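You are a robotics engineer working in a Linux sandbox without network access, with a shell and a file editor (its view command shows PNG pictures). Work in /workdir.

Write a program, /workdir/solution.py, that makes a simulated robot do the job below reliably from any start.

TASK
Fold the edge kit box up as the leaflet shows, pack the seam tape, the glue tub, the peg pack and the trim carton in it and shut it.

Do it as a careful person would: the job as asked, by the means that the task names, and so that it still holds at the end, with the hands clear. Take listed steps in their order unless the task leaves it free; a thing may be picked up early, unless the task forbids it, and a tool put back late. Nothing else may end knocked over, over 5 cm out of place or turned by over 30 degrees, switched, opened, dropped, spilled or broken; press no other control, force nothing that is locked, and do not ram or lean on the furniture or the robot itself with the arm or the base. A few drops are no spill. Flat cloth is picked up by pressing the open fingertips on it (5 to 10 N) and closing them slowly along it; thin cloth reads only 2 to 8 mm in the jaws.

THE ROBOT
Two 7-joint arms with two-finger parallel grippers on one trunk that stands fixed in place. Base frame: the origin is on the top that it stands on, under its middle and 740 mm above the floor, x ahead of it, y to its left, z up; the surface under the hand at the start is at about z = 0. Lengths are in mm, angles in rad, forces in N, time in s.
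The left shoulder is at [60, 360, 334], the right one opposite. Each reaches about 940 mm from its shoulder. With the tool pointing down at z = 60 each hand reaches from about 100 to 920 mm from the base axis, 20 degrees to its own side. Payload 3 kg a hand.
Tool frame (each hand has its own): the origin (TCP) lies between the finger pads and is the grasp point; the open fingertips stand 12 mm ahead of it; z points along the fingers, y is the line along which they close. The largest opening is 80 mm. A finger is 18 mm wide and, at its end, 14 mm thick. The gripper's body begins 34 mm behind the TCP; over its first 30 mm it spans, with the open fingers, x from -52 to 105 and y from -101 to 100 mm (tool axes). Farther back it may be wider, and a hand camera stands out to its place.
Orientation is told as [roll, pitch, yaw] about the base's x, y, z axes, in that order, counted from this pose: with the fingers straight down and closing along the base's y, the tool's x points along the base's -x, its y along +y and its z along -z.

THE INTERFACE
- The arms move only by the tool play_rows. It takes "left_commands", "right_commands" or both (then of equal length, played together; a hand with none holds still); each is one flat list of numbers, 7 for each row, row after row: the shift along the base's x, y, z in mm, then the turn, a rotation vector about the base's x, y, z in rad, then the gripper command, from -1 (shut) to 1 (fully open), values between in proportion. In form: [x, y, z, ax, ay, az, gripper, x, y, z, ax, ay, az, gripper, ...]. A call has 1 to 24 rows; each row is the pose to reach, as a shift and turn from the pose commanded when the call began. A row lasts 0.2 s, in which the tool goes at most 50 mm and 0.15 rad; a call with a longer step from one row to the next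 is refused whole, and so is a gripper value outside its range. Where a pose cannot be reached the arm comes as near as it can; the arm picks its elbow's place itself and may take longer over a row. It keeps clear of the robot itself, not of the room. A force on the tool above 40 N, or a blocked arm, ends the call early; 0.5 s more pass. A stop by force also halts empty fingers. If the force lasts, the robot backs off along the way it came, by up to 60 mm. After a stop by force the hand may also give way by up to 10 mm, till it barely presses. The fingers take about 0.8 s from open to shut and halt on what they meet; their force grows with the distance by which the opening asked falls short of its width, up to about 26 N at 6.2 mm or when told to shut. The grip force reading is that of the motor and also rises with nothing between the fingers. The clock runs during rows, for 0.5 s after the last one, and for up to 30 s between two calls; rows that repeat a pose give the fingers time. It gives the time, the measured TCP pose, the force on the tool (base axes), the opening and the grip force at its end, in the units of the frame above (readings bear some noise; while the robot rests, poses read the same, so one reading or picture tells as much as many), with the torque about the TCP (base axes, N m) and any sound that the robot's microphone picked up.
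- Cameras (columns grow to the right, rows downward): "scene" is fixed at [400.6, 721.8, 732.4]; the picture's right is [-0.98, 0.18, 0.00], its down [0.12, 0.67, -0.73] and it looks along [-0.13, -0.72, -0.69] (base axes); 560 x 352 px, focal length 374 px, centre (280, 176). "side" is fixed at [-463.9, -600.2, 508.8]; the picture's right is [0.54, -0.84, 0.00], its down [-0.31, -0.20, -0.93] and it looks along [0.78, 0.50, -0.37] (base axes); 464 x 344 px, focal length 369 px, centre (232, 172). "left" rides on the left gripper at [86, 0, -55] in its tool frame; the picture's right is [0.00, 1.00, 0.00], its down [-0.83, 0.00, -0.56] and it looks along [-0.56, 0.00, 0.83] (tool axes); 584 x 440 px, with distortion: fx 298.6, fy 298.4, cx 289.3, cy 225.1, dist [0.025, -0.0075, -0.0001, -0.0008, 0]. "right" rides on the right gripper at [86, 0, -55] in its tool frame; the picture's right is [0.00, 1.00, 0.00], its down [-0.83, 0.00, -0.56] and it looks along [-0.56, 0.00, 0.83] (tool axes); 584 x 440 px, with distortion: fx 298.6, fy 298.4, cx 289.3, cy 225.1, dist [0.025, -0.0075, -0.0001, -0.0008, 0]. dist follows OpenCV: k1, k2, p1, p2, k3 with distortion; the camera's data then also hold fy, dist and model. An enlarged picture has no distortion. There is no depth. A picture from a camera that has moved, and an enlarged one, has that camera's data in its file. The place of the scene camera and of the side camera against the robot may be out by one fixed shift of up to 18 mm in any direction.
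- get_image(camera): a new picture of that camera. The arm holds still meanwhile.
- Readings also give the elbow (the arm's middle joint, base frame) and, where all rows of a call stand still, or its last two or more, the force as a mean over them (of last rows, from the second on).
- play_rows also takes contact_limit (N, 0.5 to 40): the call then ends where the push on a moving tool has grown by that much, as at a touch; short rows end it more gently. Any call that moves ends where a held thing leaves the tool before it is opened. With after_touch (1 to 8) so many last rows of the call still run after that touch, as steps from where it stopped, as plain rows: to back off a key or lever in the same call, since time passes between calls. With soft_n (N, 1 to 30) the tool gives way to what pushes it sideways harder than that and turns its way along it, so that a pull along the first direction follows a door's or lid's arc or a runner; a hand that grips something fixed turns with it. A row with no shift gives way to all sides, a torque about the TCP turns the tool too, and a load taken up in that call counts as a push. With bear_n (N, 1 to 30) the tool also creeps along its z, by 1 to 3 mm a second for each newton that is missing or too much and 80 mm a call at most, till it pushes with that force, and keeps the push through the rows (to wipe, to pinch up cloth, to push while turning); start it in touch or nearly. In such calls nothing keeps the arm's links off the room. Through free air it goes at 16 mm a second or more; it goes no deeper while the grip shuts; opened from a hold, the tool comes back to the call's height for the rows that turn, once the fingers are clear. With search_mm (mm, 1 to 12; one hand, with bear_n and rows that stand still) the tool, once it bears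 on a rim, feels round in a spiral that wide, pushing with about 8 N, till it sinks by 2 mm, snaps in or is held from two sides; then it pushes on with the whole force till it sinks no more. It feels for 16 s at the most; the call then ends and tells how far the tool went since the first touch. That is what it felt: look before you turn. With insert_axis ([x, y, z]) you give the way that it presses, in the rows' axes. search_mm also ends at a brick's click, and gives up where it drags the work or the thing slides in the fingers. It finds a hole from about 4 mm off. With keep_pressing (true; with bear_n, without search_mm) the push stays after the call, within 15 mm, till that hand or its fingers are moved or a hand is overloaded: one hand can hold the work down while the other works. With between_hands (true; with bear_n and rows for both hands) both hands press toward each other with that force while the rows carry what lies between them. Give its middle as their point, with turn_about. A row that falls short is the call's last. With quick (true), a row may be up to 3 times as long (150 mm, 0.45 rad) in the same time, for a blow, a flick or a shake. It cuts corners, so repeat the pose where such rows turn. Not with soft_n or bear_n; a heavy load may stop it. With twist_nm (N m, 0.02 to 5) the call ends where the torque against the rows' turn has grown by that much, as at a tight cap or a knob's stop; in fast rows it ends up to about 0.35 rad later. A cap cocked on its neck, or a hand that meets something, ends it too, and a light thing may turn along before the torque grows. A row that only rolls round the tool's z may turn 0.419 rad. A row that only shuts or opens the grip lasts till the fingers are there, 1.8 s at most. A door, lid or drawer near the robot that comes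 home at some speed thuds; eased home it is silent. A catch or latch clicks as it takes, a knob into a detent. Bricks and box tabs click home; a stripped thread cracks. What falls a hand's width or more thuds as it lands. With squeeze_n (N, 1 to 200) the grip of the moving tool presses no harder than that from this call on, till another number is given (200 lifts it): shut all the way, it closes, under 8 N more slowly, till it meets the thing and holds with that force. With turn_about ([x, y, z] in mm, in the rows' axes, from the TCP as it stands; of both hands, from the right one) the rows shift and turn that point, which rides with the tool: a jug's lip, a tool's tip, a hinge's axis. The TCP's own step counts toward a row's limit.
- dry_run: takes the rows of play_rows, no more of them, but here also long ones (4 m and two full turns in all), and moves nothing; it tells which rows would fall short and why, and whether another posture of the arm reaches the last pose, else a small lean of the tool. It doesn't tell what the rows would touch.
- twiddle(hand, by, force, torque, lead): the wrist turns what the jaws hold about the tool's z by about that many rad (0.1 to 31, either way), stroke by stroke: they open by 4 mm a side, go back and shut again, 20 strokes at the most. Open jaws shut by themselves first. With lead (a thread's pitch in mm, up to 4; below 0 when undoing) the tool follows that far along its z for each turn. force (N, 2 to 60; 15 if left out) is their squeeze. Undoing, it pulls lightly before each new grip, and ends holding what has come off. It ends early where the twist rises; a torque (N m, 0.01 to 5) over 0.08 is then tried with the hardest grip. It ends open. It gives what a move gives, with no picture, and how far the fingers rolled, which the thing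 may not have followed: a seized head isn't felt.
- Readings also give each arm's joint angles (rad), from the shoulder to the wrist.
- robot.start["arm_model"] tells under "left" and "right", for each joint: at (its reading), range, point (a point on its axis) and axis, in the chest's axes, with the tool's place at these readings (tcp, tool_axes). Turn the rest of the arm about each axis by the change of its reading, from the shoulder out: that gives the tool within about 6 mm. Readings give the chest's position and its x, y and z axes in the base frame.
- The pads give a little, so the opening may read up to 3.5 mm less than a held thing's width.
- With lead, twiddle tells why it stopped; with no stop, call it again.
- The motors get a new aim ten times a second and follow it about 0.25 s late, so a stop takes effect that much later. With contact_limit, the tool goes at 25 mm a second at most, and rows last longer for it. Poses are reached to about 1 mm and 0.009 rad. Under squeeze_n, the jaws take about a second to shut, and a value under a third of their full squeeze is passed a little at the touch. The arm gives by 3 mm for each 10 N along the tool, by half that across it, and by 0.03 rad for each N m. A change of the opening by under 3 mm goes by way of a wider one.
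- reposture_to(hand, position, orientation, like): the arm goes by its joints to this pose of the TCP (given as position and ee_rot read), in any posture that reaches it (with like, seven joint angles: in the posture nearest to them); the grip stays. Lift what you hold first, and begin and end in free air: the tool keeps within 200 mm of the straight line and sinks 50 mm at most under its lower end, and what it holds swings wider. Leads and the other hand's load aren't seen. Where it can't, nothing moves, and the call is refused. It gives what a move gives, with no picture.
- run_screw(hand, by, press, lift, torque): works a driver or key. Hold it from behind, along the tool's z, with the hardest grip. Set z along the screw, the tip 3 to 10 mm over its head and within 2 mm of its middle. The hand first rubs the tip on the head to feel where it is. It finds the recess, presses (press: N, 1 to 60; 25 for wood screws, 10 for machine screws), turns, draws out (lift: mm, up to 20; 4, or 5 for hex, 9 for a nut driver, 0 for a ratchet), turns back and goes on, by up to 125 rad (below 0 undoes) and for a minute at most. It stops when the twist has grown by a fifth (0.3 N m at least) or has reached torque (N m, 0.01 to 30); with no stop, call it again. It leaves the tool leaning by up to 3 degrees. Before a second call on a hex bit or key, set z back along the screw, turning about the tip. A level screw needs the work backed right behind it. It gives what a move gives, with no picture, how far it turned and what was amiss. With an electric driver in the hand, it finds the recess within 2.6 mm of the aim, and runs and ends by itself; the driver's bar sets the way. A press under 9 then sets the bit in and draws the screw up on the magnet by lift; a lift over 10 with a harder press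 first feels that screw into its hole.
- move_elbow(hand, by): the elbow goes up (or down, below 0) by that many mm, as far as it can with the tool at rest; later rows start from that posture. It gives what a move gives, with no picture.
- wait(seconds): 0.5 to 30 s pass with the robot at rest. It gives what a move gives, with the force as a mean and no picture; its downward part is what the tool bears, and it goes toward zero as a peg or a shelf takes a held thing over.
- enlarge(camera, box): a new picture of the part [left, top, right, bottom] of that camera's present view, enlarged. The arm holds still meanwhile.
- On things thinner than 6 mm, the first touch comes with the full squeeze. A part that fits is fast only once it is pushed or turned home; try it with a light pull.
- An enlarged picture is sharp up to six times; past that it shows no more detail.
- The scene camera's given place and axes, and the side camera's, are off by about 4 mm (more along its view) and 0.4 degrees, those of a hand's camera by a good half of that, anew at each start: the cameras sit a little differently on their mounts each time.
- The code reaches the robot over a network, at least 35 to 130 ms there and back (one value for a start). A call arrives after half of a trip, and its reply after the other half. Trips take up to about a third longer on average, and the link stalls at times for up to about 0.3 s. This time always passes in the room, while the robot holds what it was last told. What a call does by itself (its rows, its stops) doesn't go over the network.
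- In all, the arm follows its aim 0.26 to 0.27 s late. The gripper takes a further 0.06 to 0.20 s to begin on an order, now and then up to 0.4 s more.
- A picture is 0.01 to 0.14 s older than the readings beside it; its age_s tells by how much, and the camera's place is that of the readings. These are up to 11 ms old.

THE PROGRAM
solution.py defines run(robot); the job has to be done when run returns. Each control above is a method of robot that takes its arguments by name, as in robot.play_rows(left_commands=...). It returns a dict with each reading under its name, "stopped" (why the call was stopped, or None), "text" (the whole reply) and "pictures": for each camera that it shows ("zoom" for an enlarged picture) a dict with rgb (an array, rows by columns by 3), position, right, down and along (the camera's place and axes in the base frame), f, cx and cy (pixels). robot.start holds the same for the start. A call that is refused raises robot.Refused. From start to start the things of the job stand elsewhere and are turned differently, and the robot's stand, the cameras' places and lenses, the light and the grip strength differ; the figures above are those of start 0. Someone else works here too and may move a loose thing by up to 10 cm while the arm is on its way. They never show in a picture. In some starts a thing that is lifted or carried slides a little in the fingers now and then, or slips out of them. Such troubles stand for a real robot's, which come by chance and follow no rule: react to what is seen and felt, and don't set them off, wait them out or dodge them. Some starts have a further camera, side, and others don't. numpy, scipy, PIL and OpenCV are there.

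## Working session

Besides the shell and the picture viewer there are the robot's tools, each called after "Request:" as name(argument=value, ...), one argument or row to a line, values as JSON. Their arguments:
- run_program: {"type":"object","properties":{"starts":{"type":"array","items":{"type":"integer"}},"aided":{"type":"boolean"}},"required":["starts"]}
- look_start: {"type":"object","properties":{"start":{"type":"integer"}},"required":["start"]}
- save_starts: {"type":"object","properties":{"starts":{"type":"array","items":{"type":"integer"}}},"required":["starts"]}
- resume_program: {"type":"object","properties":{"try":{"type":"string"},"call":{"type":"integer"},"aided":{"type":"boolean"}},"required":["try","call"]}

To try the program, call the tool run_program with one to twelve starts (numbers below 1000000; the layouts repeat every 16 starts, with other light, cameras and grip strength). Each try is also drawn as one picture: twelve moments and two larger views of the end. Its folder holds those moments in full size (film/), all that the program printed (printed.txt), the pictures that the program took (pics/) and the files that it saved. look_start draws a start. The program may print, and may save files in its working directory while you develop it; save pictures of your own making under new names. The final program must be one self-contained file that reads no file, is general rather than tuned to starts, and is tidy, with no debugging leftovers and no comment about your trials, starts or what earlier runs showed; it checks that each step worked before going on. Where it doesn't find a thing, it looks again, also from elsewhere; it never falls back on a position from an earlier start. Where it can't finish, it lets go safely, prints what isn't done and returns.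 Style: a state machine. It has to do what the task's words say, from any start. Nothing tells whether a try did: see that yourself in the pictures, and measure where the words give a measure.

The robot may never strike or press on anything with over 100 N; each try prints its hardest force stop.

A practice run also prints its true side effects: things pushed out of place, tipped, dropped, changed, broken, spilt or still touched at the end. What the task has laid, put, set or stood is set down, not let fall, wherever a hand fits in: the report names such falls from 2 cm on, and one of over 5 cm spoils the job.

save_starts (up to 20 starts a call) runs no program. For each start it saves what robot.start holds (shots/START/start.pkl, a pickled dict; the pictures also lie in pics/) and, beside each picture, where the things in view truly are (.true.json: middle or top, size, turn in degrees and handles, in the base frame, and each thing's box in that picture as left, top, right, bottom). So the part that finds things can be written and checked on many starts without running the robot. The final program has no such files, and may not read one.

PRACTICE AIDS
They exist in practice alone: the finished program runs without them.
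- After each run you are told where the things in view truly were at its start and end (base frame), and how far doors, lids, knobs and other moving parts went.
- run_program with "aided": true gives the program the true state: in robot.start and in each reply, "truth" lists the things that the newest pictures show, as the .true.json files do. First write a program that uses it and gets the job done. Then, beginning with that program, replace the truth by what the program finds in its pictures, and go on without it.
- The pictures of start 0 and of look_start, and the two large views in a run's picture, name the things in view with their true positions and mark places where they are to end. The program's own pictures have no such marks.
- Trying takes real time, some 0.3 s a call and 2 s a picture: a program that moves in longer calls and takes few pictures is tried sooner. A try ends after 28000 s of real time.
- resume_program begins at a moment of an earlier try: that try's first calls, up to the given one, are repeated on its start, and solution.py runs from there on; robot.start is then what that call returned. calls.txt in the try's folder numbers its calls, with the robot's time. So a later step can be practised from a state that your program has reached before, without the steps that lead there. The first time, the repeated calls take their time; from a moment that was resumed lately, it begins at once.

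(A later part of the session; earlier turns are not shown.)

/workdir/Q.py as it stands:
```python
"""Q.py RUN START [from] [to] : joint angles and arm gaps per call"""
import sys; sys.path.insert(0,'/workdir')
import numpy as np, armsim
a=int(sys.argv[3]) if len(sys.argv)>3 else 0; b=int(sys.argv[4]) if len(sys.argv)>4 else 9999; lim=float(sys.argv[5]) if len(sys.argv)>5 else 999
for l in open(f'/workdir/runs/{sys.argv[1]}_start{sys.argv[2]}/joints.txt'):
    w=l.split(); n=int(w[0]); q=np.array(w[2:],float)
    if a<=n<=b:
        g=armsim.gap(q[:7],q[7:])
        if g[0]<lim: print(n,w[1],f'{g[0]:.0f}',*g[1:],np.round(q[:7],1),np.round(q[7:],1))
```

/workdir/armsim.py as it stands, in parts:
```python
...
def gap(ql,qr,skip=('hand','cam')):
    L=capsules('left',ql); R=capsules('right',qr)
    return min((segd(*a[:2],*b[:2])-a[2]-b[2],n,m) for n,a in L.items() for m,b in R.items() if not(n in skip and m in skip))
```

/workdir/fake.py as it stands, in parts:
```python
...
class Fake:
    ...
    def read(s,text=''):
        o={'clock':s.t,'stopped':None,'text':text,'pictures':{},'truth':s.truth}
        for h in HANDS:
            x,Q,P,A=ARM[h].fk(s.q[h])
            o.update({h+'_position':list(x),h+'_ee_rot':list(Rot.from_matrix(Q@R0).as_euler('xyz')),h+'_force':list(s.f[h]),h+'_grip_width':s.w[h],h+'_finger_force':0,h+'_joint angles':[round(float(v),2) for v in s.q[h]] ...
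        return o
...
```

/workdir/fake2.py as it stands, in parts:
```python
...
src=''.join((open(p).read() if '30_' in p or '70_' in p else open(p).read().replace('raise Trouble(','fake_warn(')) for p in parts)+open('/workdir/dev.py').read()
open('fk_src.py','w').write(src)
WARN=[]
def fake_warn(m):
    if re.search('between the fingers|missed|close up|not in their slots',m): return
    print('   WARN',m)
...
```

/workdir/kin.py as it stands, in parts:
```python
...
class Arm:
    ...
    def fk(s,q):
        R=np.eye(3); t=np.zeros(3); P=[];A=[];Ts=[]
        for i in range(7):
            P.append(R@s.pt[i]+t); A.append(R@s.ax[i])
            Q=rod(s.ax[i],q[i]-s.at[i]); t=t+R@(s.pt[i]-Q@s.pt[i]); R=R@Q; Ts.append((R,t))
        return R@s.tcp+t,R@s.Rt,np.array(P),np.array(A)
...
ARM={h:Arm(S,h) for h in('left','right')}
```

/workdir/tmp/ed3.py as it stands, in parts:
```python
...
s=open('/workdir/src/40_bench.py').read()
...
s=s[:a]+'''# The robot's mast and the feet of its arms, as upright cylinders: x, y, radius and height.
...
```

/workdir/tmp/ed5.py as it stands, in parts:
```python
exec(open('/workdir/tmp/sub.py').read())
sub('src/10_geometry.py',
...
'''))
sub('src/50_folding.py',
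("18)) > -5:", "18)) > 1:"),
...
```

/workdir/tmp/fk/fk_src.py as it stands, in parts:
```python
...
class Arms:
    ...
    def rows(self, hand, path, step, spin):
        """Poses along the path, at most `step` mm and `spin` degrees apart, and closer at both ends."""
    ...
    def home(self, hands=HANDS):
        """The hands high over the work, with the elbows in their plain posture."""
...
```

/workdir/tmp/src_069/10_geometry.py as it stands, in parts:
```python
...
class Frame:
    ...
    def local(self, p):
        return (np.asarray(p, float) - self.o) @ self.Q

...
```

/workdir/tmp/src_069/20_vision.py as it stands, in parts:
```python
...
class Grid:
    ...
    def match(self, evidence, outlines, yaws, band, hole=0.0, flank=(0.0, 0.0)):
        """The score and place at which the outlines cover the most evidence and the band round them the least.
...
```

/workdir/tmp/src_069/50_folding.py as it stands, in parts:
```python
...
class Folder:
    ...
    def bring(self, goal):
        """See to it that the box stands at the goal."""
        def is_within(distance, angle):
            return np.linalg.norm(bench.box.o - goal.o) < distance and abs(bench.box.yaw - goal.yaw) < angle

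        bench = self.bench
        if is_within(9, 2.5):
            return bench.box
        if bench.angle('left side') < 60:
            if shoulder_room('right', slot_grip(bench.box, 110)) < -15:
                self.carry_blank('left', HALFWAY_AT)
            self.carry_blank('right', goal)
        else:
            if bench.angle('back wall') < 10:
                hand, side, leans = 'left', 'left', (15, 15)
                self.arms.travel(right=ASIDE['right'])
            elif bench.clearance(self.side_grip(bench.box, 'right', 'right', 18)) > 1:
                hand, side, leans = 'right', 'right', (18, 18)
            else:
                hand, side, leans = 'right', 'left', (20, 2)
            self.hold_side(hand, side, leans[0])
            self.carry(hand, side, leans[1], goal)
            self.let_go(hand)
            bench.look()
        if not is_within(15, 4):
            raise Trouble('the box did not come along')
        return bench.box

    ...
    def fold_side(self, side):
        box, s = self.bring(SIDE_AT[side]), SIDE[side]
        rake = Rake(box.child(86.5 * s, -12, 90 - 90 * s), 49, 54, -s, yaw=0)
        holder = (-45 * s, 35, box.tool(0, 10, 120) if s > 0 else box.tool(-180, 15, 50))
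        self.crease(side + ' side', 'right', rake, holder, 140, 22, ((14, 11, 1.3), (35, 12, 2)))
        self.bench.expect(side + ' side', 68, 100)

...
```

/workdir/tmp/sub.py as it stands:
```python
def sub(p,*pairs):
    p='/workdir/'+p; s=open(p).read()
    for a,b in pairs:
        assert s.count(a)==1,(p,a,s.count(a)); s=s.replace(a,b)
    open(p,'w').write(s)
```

```bash
cd /workdir && cat armsim.py; cat tmp/d3.py; cat fk.sh; wc -l fake*.py; python3 Q.py 069 8 0 9999 | grep -n "roll_front\|lock_front\|hold_down" | tail -32 | head -30
```

```text
import numpy as np, math
from scipy.spatial.transform import Rotation as Rot
from kin import ARM
def track(h,q,p,R,W=np.ones(7),lam=1e-4,sub=1):
    A_=ARM[h]; lo=A_.rng[:,0]; hi=A_.rng[:,1]; q=q.copy()
    for k in range(30):
        x,Q,P,A=A_.fk(q); e=np.r_[(p-x)/1000,0.3*Rot.from_matrix(R@Q.T).as_rotvec()]
        if np.linalg.norm(e)<1e-4: break
        J=np.vstack([np.cross(A,x-P).T/1000,0.3*A.T]); w=W.copy()
        for _ in range(3):
            dq=w*(J.T@np.linalg.solve((J*w)@J.T+lam*np.eye(6),e)); bad=((q+dq<lo)|(q+dq>hi))&(w>0)
            if not bad.any(): break
            w[bad]=0
        dq*=min(1,0.1/np.abs(dq).max()); q=np.clip(q+dq,lo,hi)
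    return q,np.linalg.norm(e)*1000
def capsules(h,q):
    x,R,P,A=ARM[h].fk(q); S=P[1]; E=P[3]; u=A[2]*np.sign(A[2]@(E-S))
    Wc=P[5]+A[5]*((P[4]-P[5])@A[5]); f=A[4]*np.sign(A[4]@(Wc-E)); sd=A[5]*SIDE[h]; z=R[:,2]
    F=x-207*z
    return {'up':(S,S+230*u,62),'elbow':(E-55*A[3],E+55*A[3],60),'fore':(Wc-320*f,Wc-210*f,60),'bulge':(Wc-200*f+70*sd,Wc+85*sd,42),
     'l6':(Wc-20*sd,Wc+60*sd,52),'l67':(Wc,F,48),'l7':(F-50*z,x-125*z,45),'hand':(x-67*z-70*R[:,1],x-67*z+70*R[:,1],31),'cam':(x-62*z+90*R[:,0],x-76*z,15)}
SIDE={'left':-1,'right':1}
def segd(a,b,c,d):
    t=np.linspace(0,1,9)[:,None]; p=a+(b-a)*t; v=d-c; s=np.clip((p-c)@v/(v@v),0,1)[:,None]
    return np.linalg.norm(p-c-s*v,axis=1).min()
def gap(ql,qr,skip=('hand','cam')):
    L=capsules('left',ql); R=capsules('right',qr)
    return min((segd(*a[:2],*b[:2])-a[2]-b[2],n,m) for n,a in L.items() for m,b in R.items() if not(n in skip and m in skip))
import sys,os; sys.path.insert(0,'/workdir')
exec(open('/workdir/fake2.py').read().split("if __name__")[0])
STOP_AT_=sys.argv[2]; FROM=sys.argv[1]
for k,f in SIDE_AT.items(): f.o+=(4,-2,0)
r=Fake2(7); r.wall=712; r.show=0
rows=[]
def note(s=r):
    if D_['job'].state==FROM or rows:
        g=armsim.gap(s.q['left'],s.q['right']); rows.append((s.at,g,s.q['left'].copy(),s.q['right'].copy()))
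r.note=note
run(r)
import itertools
for at,grp in itertools.groupby(rows,lambda x:x[0]):
    grp=list(grp); m=min(grp,key=lambda x:x[1][0])
    if m[1][0]<float(sys.argv[3]): print(at,' '.join(f'{x[1][0]:.0f}' for x in grp[:16]),m[1][1:],np.round(m[2],1),np.round(m[3],1))
#!/bin/bash
cd /workdir
(timeout 570 python3 fake2.py 0 1 2 3 4 5 6 7 > tmp/a.txt 2>&1 & timeout 570 python3 fake2.py 8 9 10 11 12 13 14 15 > tmp/b.txt 2>&1; wait)
cat tmp/a.txt tmp/b.txt | grep -v "^ *File\|^ *[~^]\|^    [a-z]" | sed -e 's/seam tape/T/g;s/glue tub/G/g;s/peg pack/P/g;s/trim carton/C/g;s/\.0//g;s/ |clear the table//' | cut -c1-150 | head -${1:-90}
  51 fake.py
  97 fake2.py
 148 total
218:287 lift_edge:8<roll_front:18 100 hand bulge [ 1.7  0.6 -0.7  2.7 -0.9 -0.5 -0.7] [ 0.5  0.3  0.   2.8  0.3  0.  -1.7]
219:288 lift_edge:9<roll_front:18 95 hand bulge [ 1.7  0.6 -0.7  2.7 -0.9 -0.5 -0.7] [ 0.5  0.3  0.   2.8  0.3 -0.  -1.7]
220:289 lift_edge:9<roll_front:18 93 hand bulge [ 1.7  0.6 -0.7  2.7 -0.9 -0.5 -0.7] [ 0.5  0.3  0.   2.8  0.3 -0.  -1.7]
221:290 lift_edge:9<roll_front:18 93 hand bulge [ 1.7  0.6 -0.7  2.7 -0.9 -0.5 -0.7] [ 0.5  0.3  0.   2.8  0.3 -0.  -1.7]
222:291 lift_edge:10<roll_front:18 92 hand bulge [ 1.7  0.6 -0.7  2.7 -0.9 -0.5 -0.7] [ 0.5  0.3  0.   2.8  0.3 -0.  -1.7]
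223:292 lift_edge:12<roll_front:18 92 hand bulge [ 1.7  0.6 -0.7  2.7 -0.9 -0.5 -0.7] [ 0.6  0.3  0.   2.8  0.2 -0.  -1.7]
224:293 lift_edge:14<roll_front:18 96 hand bulge [ 1.7  0.6 -0.7  2.7 -0.9 -0.5 -0.7] [ 0.6  0.3 -0.   2.8  0.2  0.1 -1.7]
225:294 lift_edge:17<roll_front:18 97 hand bulge [ 1.7  0.6 -0.7  2.7 -0.9 -0.5 -0.7] [ 0.6  0.3 -0.   2.8  0.2  0.1 -1.7]
226:295 lift_edge:21<roll_front:18 105 hand bulge [ 1.7  0.6 -0.7  2.7 -0.9 -0.5 -0.7] [ 0.6  0.3 -0.   2.8  0.2  0.1 -1.7]
227:296 lift_edge:21<roll_front:18 121 hand bulge [ 1.7  0.6 -0.7  2.7 -0.9 -0.5 -0.7] [ 0.7  0.2 -0.1  2.8  0.1  0.1 -1.7]
228:297 lift_edge:21<roll_front:18 130 l67 bulge [ 1.7  0.6 -0.7  2.7 -0.9 -0.5 -0.7] [ 0.7  0.1 -0.1  2.9  0.1  0.2 -1.6]
229:298 roll_front:19<fold_front:4 112 l7 hand [ 1.7  0.6 -0.7  2.7 -0.9 -0.5 -0.7] [ 0.6  0.1  0.   2.6  0.3  0.5 -3.2]
230:299 roll_front:20<fold_front:4 68 l7 bulge [ 1.7  0.6 -0.7  2.7 -0.9 -0.5 -0.7] [ 0.7  0.2  0.1  2.6  0.4  0.4 -3.2]
231:300 roll_front:21<fold_front:4 49 l7 bulge [ 1.7  0.6 -0.7  2.7 -0.9 -0.5 -0.7] [ 0.7  0.3  0.1  2.6  0.5  0.3 -3.3]
232:301 roll_front:23<fold_front:4 40 l67 bulge [ 1.7  0.6 -0.7  2.7 -0.9 -0.5 -0.7] [ 0.8  0.3  0.1  2.6  0.4  0.3 -3.2]
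233:302 roll_front:24<fold_front:4 26 l67 bulge [ 1.7  0.6 -0.7  2.7 -0.9 -0.5 -0.7] [ 1.   0.3 -0.1  2.6  0.2  0.2 -3. ]
234:303 roll_front:26<fold_front:4 44 hand bulge [ 1.9  0.4 -0.9  2.9 -0.8 -0.4 -0.7] [ 1.   0.3 -0.1  2.6  0.2  0.2 -3. ]
235:304 roll_front:27<fold_front:4 31 hand bulge [ 1.9  0.4 -0.9  2.9 -0.8 -0.4 -0.7] [ 0.9  0.4 -0.1  2.6  0.2  0.2 -3. ]
236:305 lock_front:3<fold_front:9 32 hand bulge [ 1.9  0.4 -0.9  2.9 -0.8 -0.4 -0.7] [ 0.9  0.4 -0.1  2.6  0.2  0.2 -3. ]
237:306 lock_front:10<fold_front:9 29 hand bulge [ 1.9  0.4 -0.9  2.9 -0.8 -0.4 -0.7] [ 0.9  0.4 -0.   2.6  0.1  0.1 -2.9]
238:307 lock_front:14<fold_front:9 29 hand bulge [ 1.9  0.4 -0.9  2.9 -0.8 -0.4 -0.7] [ 0.9  0.4 -0.   2.6  0.1  0.1 -2.9]
239:308 lock_front:15<fold_front:9 69 l67 bulge [ 1.9  0.4 -0.9  2.9 -0.8 -0.4 -0.7] [ 0.9  0.2 -0.1  2.7  0.1  0.3 -2.9]
240:309 lock_front:16<fold_front:9 69 l67 bulge [ 1.9  0.4 -0.9  2.9 -0.8 -0.4 -0.7] [ 0.9  0.2 -0.1  2.7  0.1  0.3 -2.9]
241:310 lock_front:17<fold_front:9 72 hand l7 [ 1.9  0.4 -0.9  2.9 -0.8 -0.4 -0.7] [ 0.9  0.2 -0.1  2.7  0.1  0.2 -2.8]
242:311 lock_front:18<fold_front:9 69 hand l7 [ 1.9  0.4 -0.9  2.9 -0.8 -0.4 -0.7] [ 0.9  0.2 -0.1  2.7  0.1  0.2 -2.8]
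243:312 lock_front:20<fold_front:9 69 hand l7 [ 1.9  0.4 -0.9  2.9 -0.8 -0.4 -0.7] [ 0.9  0.2 -0.1  2.7  0.1  0.2 -2.8]
244:313 lock_front:20<fold_front:9 68 hand l7 [ 1.9  0.4 -0.9  2.9 -0.8 -0.4 -0.7] [ 0.9  0.2 -0.1  2.7  0.1  0.2 -2.8]
245:314 lock_front:20<fold_front:9 67 hand l7 [ 1.9  0.4 -0.9  2.9 -0.8 -0.4 -0.7] [ 0.9  0.2 -0.1  2.7  0.1  0.2 -2.8]
246:315 lock_front:23<fold_front:9 117 hand bulge [ 1.9  0.4 -0.9  2.9 -0.8 -0.4 -0.7] [ 0.8  0.1 -0.1  2.8  0.   0.3 -3. ]
247:316 lock_front:24<fold_front:9 123 l7 hand [ 1.9  0.4 -0.9  2.9 -0.8 -0.4 -0.7] [ 0.8 -0.  -0.1  2.8 -0.   0.4 -2.9]
```

```bash
cd /workdir && cat fake.py fake2.py kin.py; for s in 0 1 3 4 6 7 8 9 10 13 14; do echo -n "$s: "; grep "roll_front:16\|roll_front:26" runs/069_start$s/joints.txt | head -2| awk '{printf "[%s %s %s %s %s %s %s] ", $3,$4,$5,$6,$7,$8,$9}'; grep "crease:4" runs/069_start$s/joints.txt | head -1| awk '{printf " side [%s %s %s %s %s %s %s]\n", $3,$4,$5,$6,$7,$8,$9}'; done
```

```text
"""Kinematic stand-in for the robot: postures, reach and arm-arm gaps."""
import numpy as np, math, pickle
from scipy.spatial.transform import Rotation as Rot
from kin import ARM
import armsim
R0=np.diag([-1.,1.,-1.]); HANDS=('left','right')
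class Fake:
    class Refused(Exception): pass
    def __init__(s,n=1,q=None):
        S=pickle.load(open(f'/workdir/shots/{n}/start.pkl','rb'))
        s.q={h:np.array(q[h] if q else S[h+'_joint angles'],float) for h in HANDS}
        s.p={};s.R={};s.w={h:80. for h in HANDS}; s.t=0; s.worst=(999,); s.err=0; s.f={h:np.zeros(3) for h in HANDS}; s.truth=[]; s.body=(999,)
        for h in HANDS: s.p[h],s.R[h]=ARM[h].fk(s.q[h])[:2]
        s.start=dict(S); s.start.update(s.read()); s.fake=True
    def read(s,text=''):
        o={'clock':s.t,'stopped':None,'text':text,'pictures':{},'truth':s.truth}
        for h in HANDS:
            x,Q,P,A=ARM[h].fk(s.q[h])
            o.update({h+'_position':list(x),h+'_ee_rot':list(Rot.from_matrix(Q@R0).as_euler('xyz')),h+'_force':list(s.f[h]),h+'_grip_width':s.w[h],h+'_finger_force':0,h+'_joint angles':[round(float(v),2) for v in s.q[h]],h+'_elbow':list(P[3]),h+'_ft_torque':[0,0,0]})
        return o
    def note(s):
        s.worst=min(s.worst,armsim.gap(s.q['left'],s.q['right']))
        for h in HANDS:
            for n,(a,b,r) in armsim.capsules(h,s.q[h]).items():
                d=armsim.segd(a,b,np.array([0,-15.,0]),np.array([0,-15.,700]))-r-25
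                s.body=min(s.body,(d,h,n))
    def take(s):
        t=f'gap {s.worst[0]:.0f} '+'/'.join(s.worst[1:])+(f' ERR {s.err:.0f}' if s.err>1 else '')+(f' mast {s.body[0]:.0f} {s.body[1]}.{s.body[2]}' if s.body[0]<30 else '')
        s.worst=(999,); s.err=0; s.body=(999,); return t
    def play_rows(s,left_commands=None,right_commands=None,**kw):
        C={h:np.array(c).reshape(-1,7) for h,c in zip(HANDS,(left_commands,right_commands)) if c is not None}
        n=len(next(iter(C.values()))); assert n<=24
        for h,c in C.items():
            d=np.diff(np.vstack([np.zeros(3),c[:,:3]]),axis=0); assert np.linalg.norm(d,axis=1).max()<=50.01
        if 'contact_limit' in kw: n=max(1,n//2)
        for i in range(n):
            for h,c in C.items():
                p=s.p[h]+c[i,:3]; R=Rot.from_rotvec(c[i,3:6]).as_matrix()@s.R[h]
                s.q[h],e=armsim.track(h,s.q[h],p,R); s.err=max(s.err,e); s.w[h]=40*(c[i,6]+1)
            if i%2 or i==n-1: s.note()
        for h,c in C.items():
            s.p[h]=s.p[h]+c[n-1,:3]; s.R[h]=Rot.from_rotvec(c[n-1,3:6]).as_matrix()@s.R[h]
            s.f[h]=-np.array(kw['insert_axis'],float)*kw['bear_n'] if 'insert_axis' in kw else np.zeros(3)
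        s.t+=0.2*n+0.6; o=s.read()
        if 'contact_limit' in kw: o['stopped']='contact'
        return o
    def wait(s,seconds): s.t+=seconds; return s.read()
    def get_image(s,camera): return s.read()
    def reposture_to(s,hand,position,orientation,like):
        s.p[hand]=np.array(position); s.R[hand]=Rot.from_euler('xyz',orientation).as_matrix()@R0
        s.q[hand],e=armsim.track(hand,np.array(like,float),s.p[hand],s.R[hand]); s.t+=4; s.note(); return s.read()
"""Kinematic dry run of the whole program: python errors, reach, arm gaps, clearances."""
import sys,glob,json,re,math,pickle,os
import numpy as np
sys.path.insert(0,'/workdir')
import armsim
from fake import Fake,HANDS as H2,R0
from kin import ARM
from scipy.spatial.transform import Rotation as Rot
os.makedirs('/workdir/tmp/fk',exist_ok=True); os.chdir('/workdir/tmp/fk')
parts=sorted(glob.glob('/workdir/src/[1-7]*.py'))
src=''.join((open(p).read() if '30_' in p or '70_' in p else open(p).read().replace('raise Trouble(','fake_warn(')) for p in parts)+open('/workdir/dev.py').read()
open('fk_src.py','w').write(src)
WARN=[]
def fake_warn(m):
    if re.search('between the fingers|missed|close up|not in their slots',m): return
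    print('   WARN',m)
    if 'no room' in m or 'does not get at' in m: raise Trouble(m)
exec(compile(src,'/workdir/tmp/fk/fk_src.py','exec'))
def truth(n):
    T={}
    for f in glob.glob(f'/workdir/shots/{n}/pics/*.true.json'):
        d=json.load(open(f))
        for x in d if isinstance(d,list) else d['things']: T[x['name']]=x
    return T
class Fake2(Fake):
    def __init__(s,n):
        super().__init__(n); s.T=truth(n); s.marks={}; s.start['truth']=[]
    def mark(s,key,d,limit,what=''):
        if d<limit:
            k=(re.sub(r':\d+','',s.at)+'|'+D_['job'].state,key)
            if k not in s.marks or d<s.marks[k][0]: s.marks[k]=(d,what,s.at)
    def note(s):
        if s.at.startswith('tour:4'): return
        g=armsim.gap(s.q['left'],s.q['right']); s.mark('arms',g[0],-19,'/'.join(g[1:]))
        P={h:Pose(*ARM[h].fk(s.q[h])[:2]) for h in H2}
        lf=s.T['box leaflet']; LF=Frame(*lf['centre'][:2],wrap(lf['yaw']+90,0,180))
        for h,o in(H2,H2[::-1]):
            pts=HP_@P[h].R.T+P[h].p
            if np.linalg.norm(P[h].p-P[o].p)<330:
                d,n=hand_sdf_(pts,P[o]); s.mark('hands',d,8,f'{o}.{n}')
            pts=np.vstack([pts,[P[h].p+P[h].R@(x,y*(s.w[h]/2+t),z) for x in(-9,9) for y in(-1,1) for t,z in((12,12),(26,-20))]])
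            x,y,z=LF.local(pts).T
            d=np.maximum(np.maximum(np.abs(y)-210,(np.abs(x)-96*(1-z/265))*0.94),z-265).min(); s.mark('leaflet',d,12,h)
            s.mark('wall',s.wall-pts[:,0].max(),5,h)
            for *c,r,hh in ROBOT_FEET: s.mark('feet',np.maximum(np.linalg.norm(pts[:,:2]-c,axis=1)-r,pts[:,2]-hh).min(),3,h+str(c))
            for n,(a,b,r) in armsim.capsules(h,s.q[h]).items():
                s.mark('mast-arm',armsim.segd(a,b,np.array([0,0.,100]),np.array([-160,0.,700]))-r-16,5,h+'.'+n)
                if n in('fore','bulge','l6','l67','elbow'):
                    x,y,z=LF.local(np.linspace(a,b,5)).T
                    s.mark('leaflet-arm',np.maximum(np.maximum(np.abs(y)-210,(np.abs(x)-96*(1-z/265))*0.94),z-265).min()-r,8,h+'.'+n)
            job=D_['job']
            if job and job.bench.box is not None:
                for it,pl in job.bench.places.items():
                    if it in job.packer.packed or re.search('take|lower|set_down|park|fetch|release|pack|slide|convey',s.at): continue
                    L=pl.local(pts); q=np.abs(L-(0,0,it.height/2))-(it.length/2,it.width/2,it.height/2)
                    s.mark('item',np.linalg.norm(np.maximum(q,0),axis=1).min(),10,h+' '+it.name)
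    def play_rows(s,**kw):
        s.at=where_(); touch=re.match('hold_down|lift_edge|carry_blank|lock_front|lower:3',s.at)
        for h in H2:
            c=kw.get(h+'_commands')
            if c:
                c=np.array(c).reshape(-1,7); Rs=Rot.from_rotvec(np.vstack([np.zeros(3),c[:,3:6]]))
                assert (Rs[1:]*Rs[:-1].inv()).magnitude().max()<=0.15, s.at
        if 'contact_limit' in kw and not touch: kw.pop('contact_limit')
        s.err=0; o=super().play_rows(**kw); s.mark('reach',-s.err,-1)
        if o['stopped']: o['stopped']='changed by as much as was asked'
        return o
    def reposture_to(s,**kw): s.at=where_(); return super().reposture_to(**kw)
    def dry_run(s,**kw):
        (k,c),=kw.items(); h=k.split('_')[0]; c=np.array(c).reshape(-1,7); q=s.q[h].copy(); p0,Ra=s.p[h],s.R[h]; o={'text':''}
        for row in c:
            p1=s.p[h]+row[:3]; Rb=Rot.from_rotvec(row[3:6]).as_matrix()@s.R[h]; w=Rot.from_matrix(Rb@Ra.T).as_rotvec()
            for u in np.linspace(0,1,9)[1:]: q,e=armsim.track(h,q,p0+u*(p1-p0),Rot.from_rotvec(u*w).as_matrix()@Ra)
            if e>1.5: o[h+' hand would fall short']=e
            p0,Ra=p1,Rb
        return o
    def get_image(s,camera): return {'pictures':{camera:None}}
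def survey(self):
    self.tour(); r=self.arms.robot; T=r.T; b=T['edge kit box']; self.box=Frame(*b['centre'][:2],b['yaw'])
    lf=T['box leaflet']; self.leaflet=Frame(*lf['centre'][:2],wrap(lf['yaw']+90,0,180)); self.wall=r.wall
    for it in ITEMS: self.places[it]=Frame(*T[it.name]['centre'][:2],0 if it.round else wrap(T[it.name]['yaw'],0,180))
    P=TABLE.places(); bare=(P[...,0]<r.wall)&(P[...,1]<600)
    bolt=[x for n,x in T.items() if n not in[i.name for i in ITEMS] and 'edge kit' not in n and 'leaflet' not in n and 'size' in x]
    ob=[Frame(*x['centre'][:2],x['yaw']).point([(*p,0) for p in rectangle(-x['size'][0]/2,x['size'][0]/2,-x['size'][1]/2,x['size'][1]/2)]) for x in bolt]
    if r.show: print([(x['name'],x['centre'],x['size'],x['yaw']) for x in bolt])
    edge=min([x['centre'][1]-85 for x in bolt if x['centre'][1]<-300 and x['size'][0]*x['size'][1]>40000] or [-860]); bare&=P[...,1]>edge
    ob+=[self.leaflet.point([(*p,0) for p in LEAFLET])]+[Frame(60,y).point([(*p,0) for p in circle(85)]) for y in(360,-360)]
    self.bare=np.uint8(bare)&(1-TABLE.draw(*ob))
    D_['fit']=Fit(self.box,{},0,0)
def find_box(self,views): self.folds={**self.folds,**self.hoped}; self.hoped={}; return True
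Bench.survey=survey; Bench.find_box=find_box; Bench.view=lambda self,h:None; Packer.spot=lambda self,*a:True; Packer.holds=lambda s:bool(s.held); Bench.find_items=lambda *a:None
if __name__=='__main__':
    STOP_AT_=os.environ.get('STOP')
    for n in map(int,sys.argv[1:]):
        r=Fake2(n); r.wall=664 if n in(4,8,10) else 712; r.show=os.environ.get('SHOW'); D_['job']=None; print('## layout',n); run(r)
        job=D_['job']; print('   t',round(r.t),*[f'{i.name}{fr_(f)}' for i,f in job.bench.places.items()])
        for (at,key),(d,what,full) in r.marks.items(): print(f'   {key} {d:.0f} {what} @ {full} |{at.split("|")[1]}')
import numpy as np, pickle, math
from scipy.spatial.transform import Rotation as Rot
def rod(k,a):
    K=np.array([[0,-k[2],k[1]],[k[2],0,-k[0]],[-k[1],k[0],0]])
    return np.eye(3)+math.sin(a)*K+(1-math.cos(a))*K@K
class Arm:
    def __init__(s,start,h):
        m=start['arm_model'][h]; c=np.array([0,0,334.])
        s.at=np.array(m['at']); s.rng=np.array(m['range']); s.pt=np.array(m['point'])+c
        s.ax=np.array(m['axis']); s.ax/=np.linalg.norm(s.ax,axis=1)[:,None]
        s.tcp=np.array(m['tcp'])+c; s.Rt=np.array(m['tool_axes']).T
    def fk(s,q):
        R=np.eye(3); t=np.zeros(3); P=[];A=[];Ts=[]
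        for i in range(7):
            P.append(R@s.pt[i]+t); A.append(R@s.ax[i])
            Q=rod(s.ax[i],q[i]-s.at[i]); t=t+R@(s.pt[i]-Q@s.pt[i]); R=R@Q; Ts.append((R,t))
        return R@s.tcp+t,R@s.Rt,np.array(P),np.array(A)
    def ik(s,p,R,q,margin=0.03,it=60,qref=None):
        q=q.copy(); lo=s.rng[:,0]+margin; hi=s.rng[:,1]-margin; mid=(lo+hi)/2
        for k in range(it):
            x,Q,P,A=s.fk(q)
            e=np.r_[(p-x)/300,Rot.from_matrix(R@Q.T).as_rotvec()]
            n=np.linalg.norm(e)
            if n<1e-3 and k>5: break
            if n>0.4: e*=0.4/n
            J=np.vstack([np.cross(A,x-P).T/300,A.T])
            w=np.ones(7)
            for _ in range(3):
                Jw=J*w; Ji=(Jw.T@np.linalg.inv(Jw@Jw.T+1e-4*np.eye(6)))*w[:,None]
                u=(q-mid)/(hi-mid); g=-0.05*u**5 if qref is None else 0.2*(qref-q)
                dq=Ji@e+(np.eye(7)-Ji@J)@(g*w)
                bad=((q+dq<lo)|(q+dq>hi))&(w>0)
                if not bad.any(): break
                w[bad]=0
            q=np.clip(q+dq,lo,hi)
        x,Q,P,A=s.fk(q)
        return q,np.linalg.norm(p-x)+300*np.linalg.norm(Rot.from_matrix(R@Q.T).as_rotvec())
S=pickle.load(open('/workdir/shots/0/start.pkl','rb'))
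ARM={h:Arm(S,h) for h in('left','right')}
0: [0.911 0.044 0.035 2.868 -0.857 -0.044 -0.86]  side [1.042 0.182 -0.141 2.573 0.742 0.421 -2.873]
1: [0.958 0.047 -0.016 2.873 -0.838 -0.061 -0.888] [0.738 0.278 0.229 2.625 -2.295 0.026 0.569]  side [1.033 0.183 -0.131 2.569 0.733 0.421 -2.857]
3: [0.962 0.045 -0.01 2.876 -0.808 -0.059 -0.909] [0.763 0.276 0.204 2.627 -2.258 0.023 0.538]  side [1.031 0.183 -0.133 2.567 0.73 0.426 -2.869]
4: [0.974 0.049 -0.024 2.869 -0.84 -0.049 -0.876] [0.716 0.279 0.244 2.63 -2.271 0.03 0.539]  side [1.037 0.187 -0.136 2.567 0.733 0.428 -2.859]
6:  side [1.042 0.182 -0.136 2.576 0.74 0.415 -2.859]
7: [1.025 0.04 -0.038 2.902 -0.597 -0.068 -1.086] [1.915 0.393 -0.866 2.908 -0.791 -0.415 -0.761]  side [1.059 0.192 -0.168 2.562 0.749 0.428 -2.88]
8: [1.009 0.04 -0.031 2.89 -0.7 -0.056 -0.991] [1.923 0.391 -0.881 2.904 -0.824 -0.41 -0.73]  side [1.028 0.187 -0.131 2.569 0.735 0.422 -2.862]
9: [0.934 0.054 0.009 2.857 -0.899 -0.049 -0.817] [0.737 0.278 0.227 2.63 -2.251 0.031 0.531]  side [1.007 0.183 -0.103 2.573 0.73 0.41 -2.855]
10: [0.826 0.054 0.113 2.857 -0.923 -0.042 -0.803] [0.661 0.281 0.298 2.641 -2.22 0.052 0.48]  side [1.049 0.182 -0.145 2.569 0.731 0.424 -2.869]
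13: [0.796 0.047 0.145 2.864 -0.892 -0.04 -0.826]  side [1.011 0.188 -0.115 2.562 0.735 0.429 -2.873]
14: [0.934 0.049 0.012 2.869 -0.848 -0.056 -0.867] [0.719 0.281 0.246 2.628 -2.269 0.033 0.55]  side [1.049 0.178 -0.154 2.567 0.735 0.44 -2.875]
```

```bash
cd /workdir && cat tmp/sub.py && cat > tmp/d5.py <<'EOF'
"""d5.py 'from state' 'stop state' 'old' 'new1' 'new2' ... : posture figures for source variants"""
import sys,os,glob,multiprocessing as mp; sys.path.insert(0,'/workdir')
FROM,STOP,OLD=sys.argv[1:4]
def one(new):
    G={'__name__':'x'}
    t=open('/workdir/fake2.py').read().split("if __name__")[0].replace("open('fk_src.py','w').write(src)","assert OLD_ in src; src=src.replace(OLD_,NEW_)")
    G.update(OLD_=OLD,NEW_=new); exec(t,G)
    import numpy as np, armsim
    from kin import ARM
    r=G['Fake2'](7); r.wall=712; r.show=0; rows=[]
    G['STOP_AT_']=STOP
    for n in('tour',): setattr(G['Bench'],n,lambda s:s.arms.home())
    G['Packer'].clear_table=lambda s:None
    def note(s=r):
        if G['D_']['job'].state==FROM or rows:
            P={h:G['Pose'](*ARM[h].fk(s.q[h])[:2]) for h in('left','right')}
            d=min(G['hand_sdf_'](G['HP_']@P[h].R.T+P[h].p,P[o]) for h,o in(('left','right'),('right','left')))
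            rows.append((s.at,armsim.gap(s.q['left'],s.q['right']),s.q['left'].copy(),s.q['right'].copy(),d,min(G['shoulder_room'](h,P[h]) for h in ['left'])))
    r.note=note; G['run'](r)
    a=min(rows,key=lambda x:x[1][0]); b=min(rows,key=lambda x:x[4][0]); L=np.array([x[2] for x in rows]); R=np.array([x[3] for x in rows])
    m=lambda h,Q:np.minimum(Q-ARM[h].rng[:,0],ARM[h].rng[:,1]-Q).min(0)
    return f'{new[-46:]:46} arms {a[1][0]:.0f} {a[0].split("<")[0]} hands {b[4][0]:.0f} {b[4][1]} {b[0].split("<")[0]} | L q6 {L[:,5].min():.2f} q3 {abs(L[:,2]).max():.2f} lim{m("left",L).argmin()+1} {m("left",L).min():.2f} room {min(x[5] for x in rows):.0f} | R q6 {R[:,5].min():.2f} lim{m("right",R).argmin()+1} {m("right",R).min():.2f} err {max([-v[0] for k,v in r.marks.items() if k[1]=="reach"] or [0]):.0f}'
if __name__=='__main__':
    with mp.Pool(os.cpu_count(),maxtasksperchild=1) as p:
        for l in p.imap(one,[OLD]+sys.argv[4:]): print(l,flush=True)
EOF
nproc; python3 -c "
from kin import ARM; print(ARM['left'].rng.T, ARM['right'].rng.T)"
python3 - <<'EOF'
exec(open('/workdir/tmp/sub.py').read())
sub('src/50_folding.py',("rake, holder, 140, 22,","rake, holder, 151, 22,"))
EOF
time python3 tmp/d5.py 'fold up the left side' 'fold up the right side' 'box.tool(-180, 15, 50)' 'box.tool(-160, 15, 50)' 'box.tool(-145, 15, 50)' 'box.tool(-150, 15, 30)' 'box.tool(-150, 10, 30)' 'box.tool(-150, 20, 40)'
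```

```text
def sub(p,*pairs):
    p='/workdir/'+p; s=open(p).read()
    for a,b in pairs:
        assert s.count(a)==1,(p,a,s.count(a)); s=s.replace(a,b)
    open(p,'w').write(s)
2
[[-2.86234 -1.72788 -2.86234  0.10472 -2.86234 -0.57596 -3.64774]
 [ 2.86234  1.72788  2.86234  3.03687  2.86234  3.12414  2.07694]] [[-2.86234 -1.72788 -2.86234  0.10472 -2.86234 -0.57596 -3.64774]
 [ 2.86234  1.72788  2.86234  3.03687  2.86234  3.12414  2.07694]]
box.tool(-180, 15, 50)                         arms 12 look:2 hands 12 mid crease:12 | L q6 0.29 q3 0.31 lim4 0.14 room 49 | R q6 -0.17 lim4 0.01 err 0
box.tool(-160, 15, 50)                         arms 12 look:2 hands 14 small crease:12 | L q6 0.28 q3 0.31 lim4 0.14 room 49 | R q6 -0.17 lim4 0.01 err 0
box.tool(-145, 15, 50)                         arms 12 look:2 hands 11 small crease:12 | L q6 0.27 q3 0.31 lim4 0.14 room 49 | R q6 -0.17 lim4 0.01 err 0
box.tool(-150, 15, 30)                         arms 18 look:2 hands 11 small crease:12 | L q6 0.36 q3 0.31 lim4 0.14 room 49 | R q6 -0.17 lim4 0.01 err 0
box.tool(-150, 10, 30)                         arms -2 crease:12 hands 6 small crease:12 | L q6 0.27 q3 0.31 lim4 0.14 room 49 | R q6 -0.17 lim4 0.01 err 0
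box.tool(-150, 20, 40)                         arms 34 look:2 hands 18 small crease:12 | L q6 0.42 q3 0.31 lim4 0.14 room 49 | R q6 -0.17 lim4 0.01 err 0
real	0m3.676s
user	0m6.101s
sys	0m0.272s
```

```bash
cd /workdir && python3 - <<'EOF'
s=open('tmp/d5.py').read()
s=s.replace("r=G['Fake2'](7); r.wall=712","r=G['Fake2'](int(os.environ.get('N',10))); r.wall=664")
s=s.replace("rows.append((s.at,","LF=G['D_']['job'].bench.leaflet; x,y,z=LF.local(G['HP_']@P['left'].R.T+P['left'].p).T; lf=np.maximum(np.maximum(np.abs(y)-210,(np.abs(x)-96*(1-z/265))*0.94),z-265).min(); s.lf=min(getattr(s,'lf',999),lf); s.lz=min(getattr(s,'lz',999),z.min())\n            rows.append((s.at,")
s=s.replace("""err {max([-v[0] for k,v in r.marks.items() if k[1]=="reach"] or [0]):.0f}'""","""err {max([-v[0] for k,v in r.marks.items() if k[1]=="reach"] or [0]):.0f} leaf {r.lf:.0f} low {r.lz:.0f}'""")
s=s.replace("if G['D_']['job'].state==FROM or rows:","if (G['D_']['job'].state==FROM or rows) and (rows or re.match(os.environ.get('AT',''),s.at)):").replace("import sys,os,","import re,sys,os,")
open('tmp/d5.py','w').write(s)
EOF
AT=crease python3 tmp/d5.py 'fold up the left side' 'fold up the right side' 'box.tool(-180, 15, 50)' 'box.tool(-150, 20, 40)' 'box.tool(-155, 20, 60)' 'box.tool(-160, 20, 55)' 'box.tool(-160, 18, 45)' 'box.tool(-155, 18, 50)' 'box.tool(-160, 22, 65)'
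AT=crease python3 tmp/d5.py 'fold up the right side' 'turn in the right front ear' 'box.tool(0, 10, 120)' 'box.tool(0, 15, 120)' 'box.tool(0, 15, 140)' 'box.tool(-15, 15, 140)' 'box.tool(0, 12, 150)'
AT=roll_front python3 tmp/d5.py 'roll and lock the front wall' 'turn in the back ears' 'box.tool(-180, 15, 90)' 'box.tool(-180, 10, 90)'  'box.tool(-180, 15, 70)' 'box.tool(-180, 12, 60)' 'box.tool(-190, 12, 70)' 'box.tool(-180, 5, 90)'
```

```text
box.tool(-180, 15, 50)                         arms 12 look:2 hands 12 mid crease:12 | L q6 0.30 q3 0.25 lim4 0.15 room 54 | R q6 -0.17 lim4 0.01 err 0 leaf 24 low 26
box.tool(-150, 20, 40)                         arms 34 look:2 hands 18 small crease:12 | L q6 0.43 q3 0.20 lim4 0.15 room 54 | R q6 -0.17 lim4 0.01 err 0 leaf 19 low 21
box.tool(-155, 20, 60)                         arms 26 look:2 hands 20 small crease:12 | L q6 0.36 q3 0.25 lim4 0.15 room 54 | R q6 -0.17 lim4 0.01 err 0 leaf 22 low 23
box.tool(-160, 20, 55)                         arms 28 look:2 hands 22 small crease:12 | L q6 0.38 q3 0.26 lim4 0.15 room 54 | R q6 -0.17 lim4 0.01 err 0 leaf 21 low 23
box.tool(-160, 18, 45)                         arms 26 look:2 hands 17 small crease:12 | L q6 0.38 q3 0.22 lim4 0.15 room 54 | R q6 -0.17 lim4 0.01 err 0 leaf 20 low 27
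box.tool(-155, 18, 50)                         arms 25 look:2 hands 15 small crease:12 | L q6 0.35 q3 0.21 lim4 0.15 room 54 | R q6 -0.17 lim4 0.01 err 0 leaf 22 low 27
box.tool(-160, 22, 65)                         arms 28 look:2 hands 27 cam crease:12 | L q6 0.39 q3 0.31 lim4 0.15 room 54 | R q6 -0.17 lim4 0.01 err 0 leaf 22 low 15
box.tool(0, 10, 120)                           arms 9 look:2 hands 4 mid crease:12 | L q6 -0.18 q3 0.60 lim7 0.00 room 42 | R q6 0.19 lim4 0.15 err 0 leaf 119 low 33
box.tool(0, 15, 120)                           arms 27 look:2 hands 8 mid crease:12 | L q6 -0.42 q3 0.69 lim7 0.00 room 34 | R q6 0.19 lim4 0.15 err 0 leaf 119 low 24
box.tool(0, 15, 140)                           arms 28 look:2 hands 15 mid crease:12 | L q6 -0.32 q3 1.20 lim7 0.00 room 34 | R q6 0.19 lim4 0.15 err 0 leaf 119 low 29
box.tool(-15, 15, 140)                         arms 28 look:2 hands 15 small crease:12 | L q6 -0.37 q3 1.04 lim7 0.00 room 34 | R q6 0.19 lim4 0.15 err 0 leaf 119 low 33
box.tool(0, 12, 150)                           arms 16 look:2 hands 13 mid crease:12 | L q6 -0.15 q3 0.90 lim7 0.00 room 40 | R q6 0.19 lim4 0.15 err 0 leaf 119 low 36
box.tool(-180, 15, 90)                         arms -9 roll_front:23 hands 20 cam roll_front:24 | L q6 -0.10 q3 0.56 lim4 0.01 room -0 | R q6 -0.03 lim4 0.10 err 41 leaf 119 low 23
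box.tool(-180, 10, 90)                         arms 5 roll_front:26 hands 15 cam roll_front:24 | L q6 -0.24 q3 0.51 lim4 0.03 room 15 | R q6 -0.03 lim4 0.10 err 41 leaf 119 low 33
box.tool(-180, 15, 70)                         arms -54 roll_front:24 hands 19 mid roll_front:24 | L q6 0.00 q3 0.34 lim4 0.01 room 2 | R q6 -0.03 lim4 0.10 err 41 leaf 119 low 23
box.tool(-180, 12, 60)                         arms -43 roll_front:24 hands 16 body roll_front:24 | L q6 0.03 q3 0.20 lim4 0.02 room 15 | R q6 -0.03 lim4 0.10 err 41 leaf 119 low 30
box.tool(-190, 12, 70)                         arms -49 roll_front:24 hands -0 cam roll_front:24 | L q6 -0.03 q3 0.27 lim4 0.02 room 12 | R q6 -0.03 lim4 0.10 err 41 leaf 119 low 28
box.tool(-180, 5, 90)                          arms -14 roll_front:26 hands 10 cam roll_front:24 | L q6 -0.08 q3 0.08 lim4 0.05 room 26 | R q6 -0.03 lim4 0.10 err 41 leaf 119 low 42
```

```bash
cd /workdir && for s in 1 3 4 9 10 14; do echo "## $s"; python3 Q.py 069 $s 0 9999 15 | grep "roll_front\|lock_front\|crease.*side" | cut -c1-130 | head -8; done; python3 Q.py 069 1 0 9999 | grep "roll_front\|lock_front\|hold_down" | sed -n '5,40p' | awk 'NR<4||NR>13' | cut -c1-130 | head -24
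```

```text
## 1
174 roll_front:20<fold_front:4 11 l6 bulge [ 0.7  0.5  0.2  2.5 -2.3  0.1  0.6] [ 0.6  0.2  0.1  2.6  0.4  0.4 -3.2]
175 roll_front:21<fold_front:4 -2 l6 bulge [ 0.7  0.5  0.2  2.5 -2.3  0.1  0.6] [ 0.7  0.3  0.1  2.6  0.4  0.3 -3.2]
176 roll_front:23<fold_front:4 3 l6 bulge [ 0.7  0.5  0.2  2.5 -2.3  0.1  0.6] [ 0.7  0.3  0.1  2.6  0.3  0.3 -3.1]
177 roll_front:24<fold_front:4 14 l6 bulge [ 0.7  0.5  0.2  2.5 -2.3  0.1  0.6] [ 0.9  0.3 -0.1  2.6  0.1  0.2 -2.9]
## 3
254 roll_front:20<fold_front:4 13 l6 bulge [ 0.7  0.5  0.2  2.5 -2.3  0.1  0.5] [ 0.6  0.2  0.1  2.6  0.3  0.4 -3.2]
255 roll_front:21<fold_front:4 -0 l6 bulge [ 0.7  0.5  0.2  2.5 -2.3  0.1  0.5] [ 0.6  0.3  0.2  2.6  0.4  0.3 -3.2]
256 roll_front:23<fold_front:4 5 l6 bulge [ 0.7  0.5  0.2  2.5 -2.3  0.1  0.5] [ 0.7  0.3  0.1  2.6  0.3  0.3 -3.1]
## 4
283 roll_front:20<fold_front:4 14 l6 bulge [ 0.7  0.5  0.2  2.5 -2.3  0.1  0.5] [ 0.6  0.2  0.1  2.6  0.3  0.4 -3.2]
284 roll_front:21<fold_front:4 1 l6 bulge [ 0.7  0.5  0.2  2.5 -2.3  0.1  0.5] [ 0.6  0.3  0.1  2.6  0.4  0.3 -3.2]
285 roll_front:23<fold_front:4 2 l6 bulge [ 0.7  0.5  0.2  2.5 -2.3  0.1  0.5] [ 0.7  0.3  0.1  2.6  0.3  0.3 -3.1]
286 roll_front:24<fold_front:4 11 l6 bulge [ 0.7  0.5  0.2  2.5 -2.3  0.1  0.5] [ 0.9  0.3 -0.1  2.6  0.2  0.2 -2.9]
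## 9
285 roll_front:20<fold_front:4 12 l6 bulge [ 0.7  0.5  0.2  2.5 -2.3  0.1  0.5] [ 0.6  0.2  0.1  2.6  0.4  0.4 -3.2]
286 roll_front:21<fold_front:4 -1 l6 bulge [ 0.7  0.5  0.2  2.5 -2.3  0.1  0.5] [ 0.7  0.3  0.1  2.6  0.5  0.3 -3.3]
287 roll_front:23<fold_front:4 2 l6 bulge [ 0.7  0.5  0.2  2.5 -2.3  0.1  0.5] [ 0.7  0.3  0.1  2.6  0.3  0.3 -3.1]
288 roll_front:24<fold_front:4 12 l6 bulge [ 0.7  0.5  0.2  2.5 -2.3  0.1  0.5] [ 0.9  0.3 -0.1  2.6  0.1  0.2 -2.9]
## 10
176 crease:12<fold_side:4 14 bulge l6 [ 1.   0.4 -0.   2.5  1.   0.3 -3.2] [ 2.2  0.5 -1.1  2.8 -0.9 -0.1 -1. ]
177 crease:13<fold_side:4 13 bulge l6 [ 1.   0.4 -0.   2.5  1.   0.3 -3.2] [ 2.2  0.5 -1.1  2.8 -0.9 -0.1 -1. ]
277 roll_front:21<fold_front:4 3 l6 bulge [ 0.7  0.5  0.3  2.5 -2.3  0.1  0.5] [ 0.7  0.3  0.1  2.6  0.4  0.3 -3.3]
278 roll_front:23<fold_front:4 4 l6 bulge [ 0.7  0.5  0.3  2.5 -2.3  0.1  0.5] [ 0.7  0.3  0.1  2.6  0.4  0.3 -3.2]
279 roll_front:24<fold_front:4 15 l6 bulge [ 0.7  0.5  0.3  2.5 -2.3  0.1  0.5] [ 0.9  0.3 -0.1  2.6  0.2  0.2 -2.9]
## 14
262 roll_front:20<fold_front:4 10 l6 bulge [ 0.7  0.5  0.2  2.5 -2.3  0.1  0.5] [ 0.7  0.2  0.   2.6  0.4  0.4 -3.2]
263 roll_front:21<fold_front:4 -0 l6 bulge [ 0.7  0.5  0.2  2.5 -2.3  0.1  0.5] [ 0.6  0.3  0.1  2.6  0.4  0.3 -3.2]
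264 roll_front:23<fold_front:4 1 l6 bulge [ 0.7  0.5  0.2  2.5 -2.3  0.1  0.5] [ 0.7  0.3  0.1  2.6  0.3  0.3 -3.1]
265 roll_front:24<fold_front:4 11 l6 bulge [ 0.7  0.5  0.2  2.5 -2.3  0.1  0.5] [ 0.9  0.3 -0.1  2.6  0.2  0.2 -2.9]
101 hold_down:3<crease:5 50 l7 bulge [ 1.4  0.4 -0.4  2.6 -1.  -0.2  2. ] [ 0.5  0.3  0.2  2.5 -0.1  0.4  0.8]
102 hold_down:5<crease:5 50 l7 bulge [ 1.4  0.5 -0.4  2.6 -1.  -0.2  2. ] [ 0.5  0.3  0.2  2.5 -0.1  0.4  0.8]
158 roll_front:16<fold_front:4 94 hand bulge [ 1.   0.  -0.   2.9 -0.8 -0.1 -0.9] [ 0.7  0.  -0.2  2.9  0.   0.2 -1.6]
169 lift_edge:17<roll_front:18 90 l6 bulge [ 0.7  0.5  0.2  2.5 -2.3  0.1  0.6] [ 0.6  0.3 -0.   2.8  0.2  0.1 -1.7]
170 lift_edge:21<roll_front:18 91 l6 bulge [ 0.7  0.5  0.2  2.5 -2.3  0.1  0.6] [ 0.6  0.3 -0.   2.8  0.2  0.1 -1.7]
171 lift_edge:21<roll_front:18 92 l6 bulge [ 0.7  0.5  0.2  2.5 -2.3  0.1  0.6] [ 0.6  0.2 -0.1  2.8  0.1  0.1 -1.6]
172 lift_edge:21<roll_front:18 96 l6 bulge [ 0.7  0.5  0.2  2.5 -2.3  0.1  0.6] [ 0.6  0.1 -0.1  2.9  0.1  0.2 -1.6]
173 roll_front:19<fold_front:4 51 l6 hand [ 0.7  0.5  0.2  2.5 -2.3  0.1  0.6] [ 0.6  0.1  0.1  2.7  0.3  0.5 -3.2]
174 roll_front:20<fold_front:4 11 l6 bulge [ 0.7  0.5  0.2  2.5 -2.3  0.1  0.6] [ 0.6  0.2  0.1  2.6  0.4  0.4 -3.2]
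175 roll_front:21<fold_front:4 -2 l6 bulge [ 0.7  0.5  0.2  2.5 -2.3  0.1  0.6] [ 0.7  0.3  0.1  2.6  0.4  0.3 -3.2]
176 roll_front:23<fold_front:4 3 l6 bulge [ 0.7  0.5  0.2  2.5 -2.3  0.1  0.6] [ 0.7  0.3  0.1  2.6  0.3  0.3 -3.1]
177 roll_front:24<fold_front:4 14 l6 bulge [ 0.7  0.5  0.2  2.5 -2.3  0.1  0.6] [ 0.9  0.3 -0.1  2.6  0.1  0.2 -2.9]
178 roll_front:26<fold_front:4 28 l6 bulge [ 0.7  0.3  0.2  2.6 -2.3  0.   0.6] [ 0.9  0.3 -0.1  2.6  0.1  0.2 -2.9]
179 roll_front:27<fold_front:4 29 l6 bulge [ 0.7  0.3  0.2  2.6 -2.3  0.   0.6] [ 0.9  0.3 -0.1  2.6  0.1  0.2 -2.9]
180 roll_front:27<fold_front:4 30 l6 bulge [ 0.7  0.3  0.2  2.6 -2.3  0.   0.6] [ 0.9  0.4 -0.   2.6  0.1  0.1 -2.9]
181 lock_front:3<fold_front:9 30 l6 bulge [ 0.7  0.3  0.2  2.6 -2.3  0.   0.6] [ 0.8  0.4 -0.   2.6  0.1  0.1 -2.9]
182 lock_front:6<fold_front:9 29 l6 bulge [ 0.7  0.3  0.2  2.6 -2.3  0.   0.6] [ 0.9  0.4 -0.   2.6  0.1  0.1 -2.9]
183 lock_front:10<fold_front:9 31 hand bulge [ 0.7  0.3  0.2  2.6 -2.3  0.   0.6] [ 0.9  0.4 -0.   2.6  0.1  0.1 -2.9]
184 lock_front:14<fold_front:9 31 l6 bulge [ 0.7  0.3  0.2  2.6 -2.3  0.   0.6] [ 0.9  0.4 -0.   2.6  0.1  0.1 -2.9]
185 lock_front:15<fold_front:9 31 l6 bulge [ 0.7  0.3  0.2  2.6 -2.3  0.   0.6] [ 0.9  0.2 -0.1  2.7  0.1  0.3 -2.8]
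186 lock_front:16<fold_front:9 31 l6 bulge [ 0.7  0.3  0.2  2.6 -2.3  0.   0.6] [ 0.9  0.2 -0.1  2.7  0.1  0.3 -2.9]
187 lock_front:17<fold_front:9 43 l6 bulge [ 0.7  0.3  0.2  2.6 -2.3  0.   0.6] [ 0.9  0.2 -0.1  2.7  0.   0.3 -2.8]
188 lock_front:18<fold_front:9 43 l6 bulge [ 0.7  0.3  0.2  2.6 -2.3  0.   0.6] [ 0.9  0.2 -0.1  2.7  0.1  0.2 -2.8]
189 lock_front:20<fold_front:9 43 l6 bulge [ 0.7  0.3  0.2  2.6 -2.3  0.   0.6] [ 0.9  0.2 -0.1  2.7  0.1  0.2 -2.8]
```

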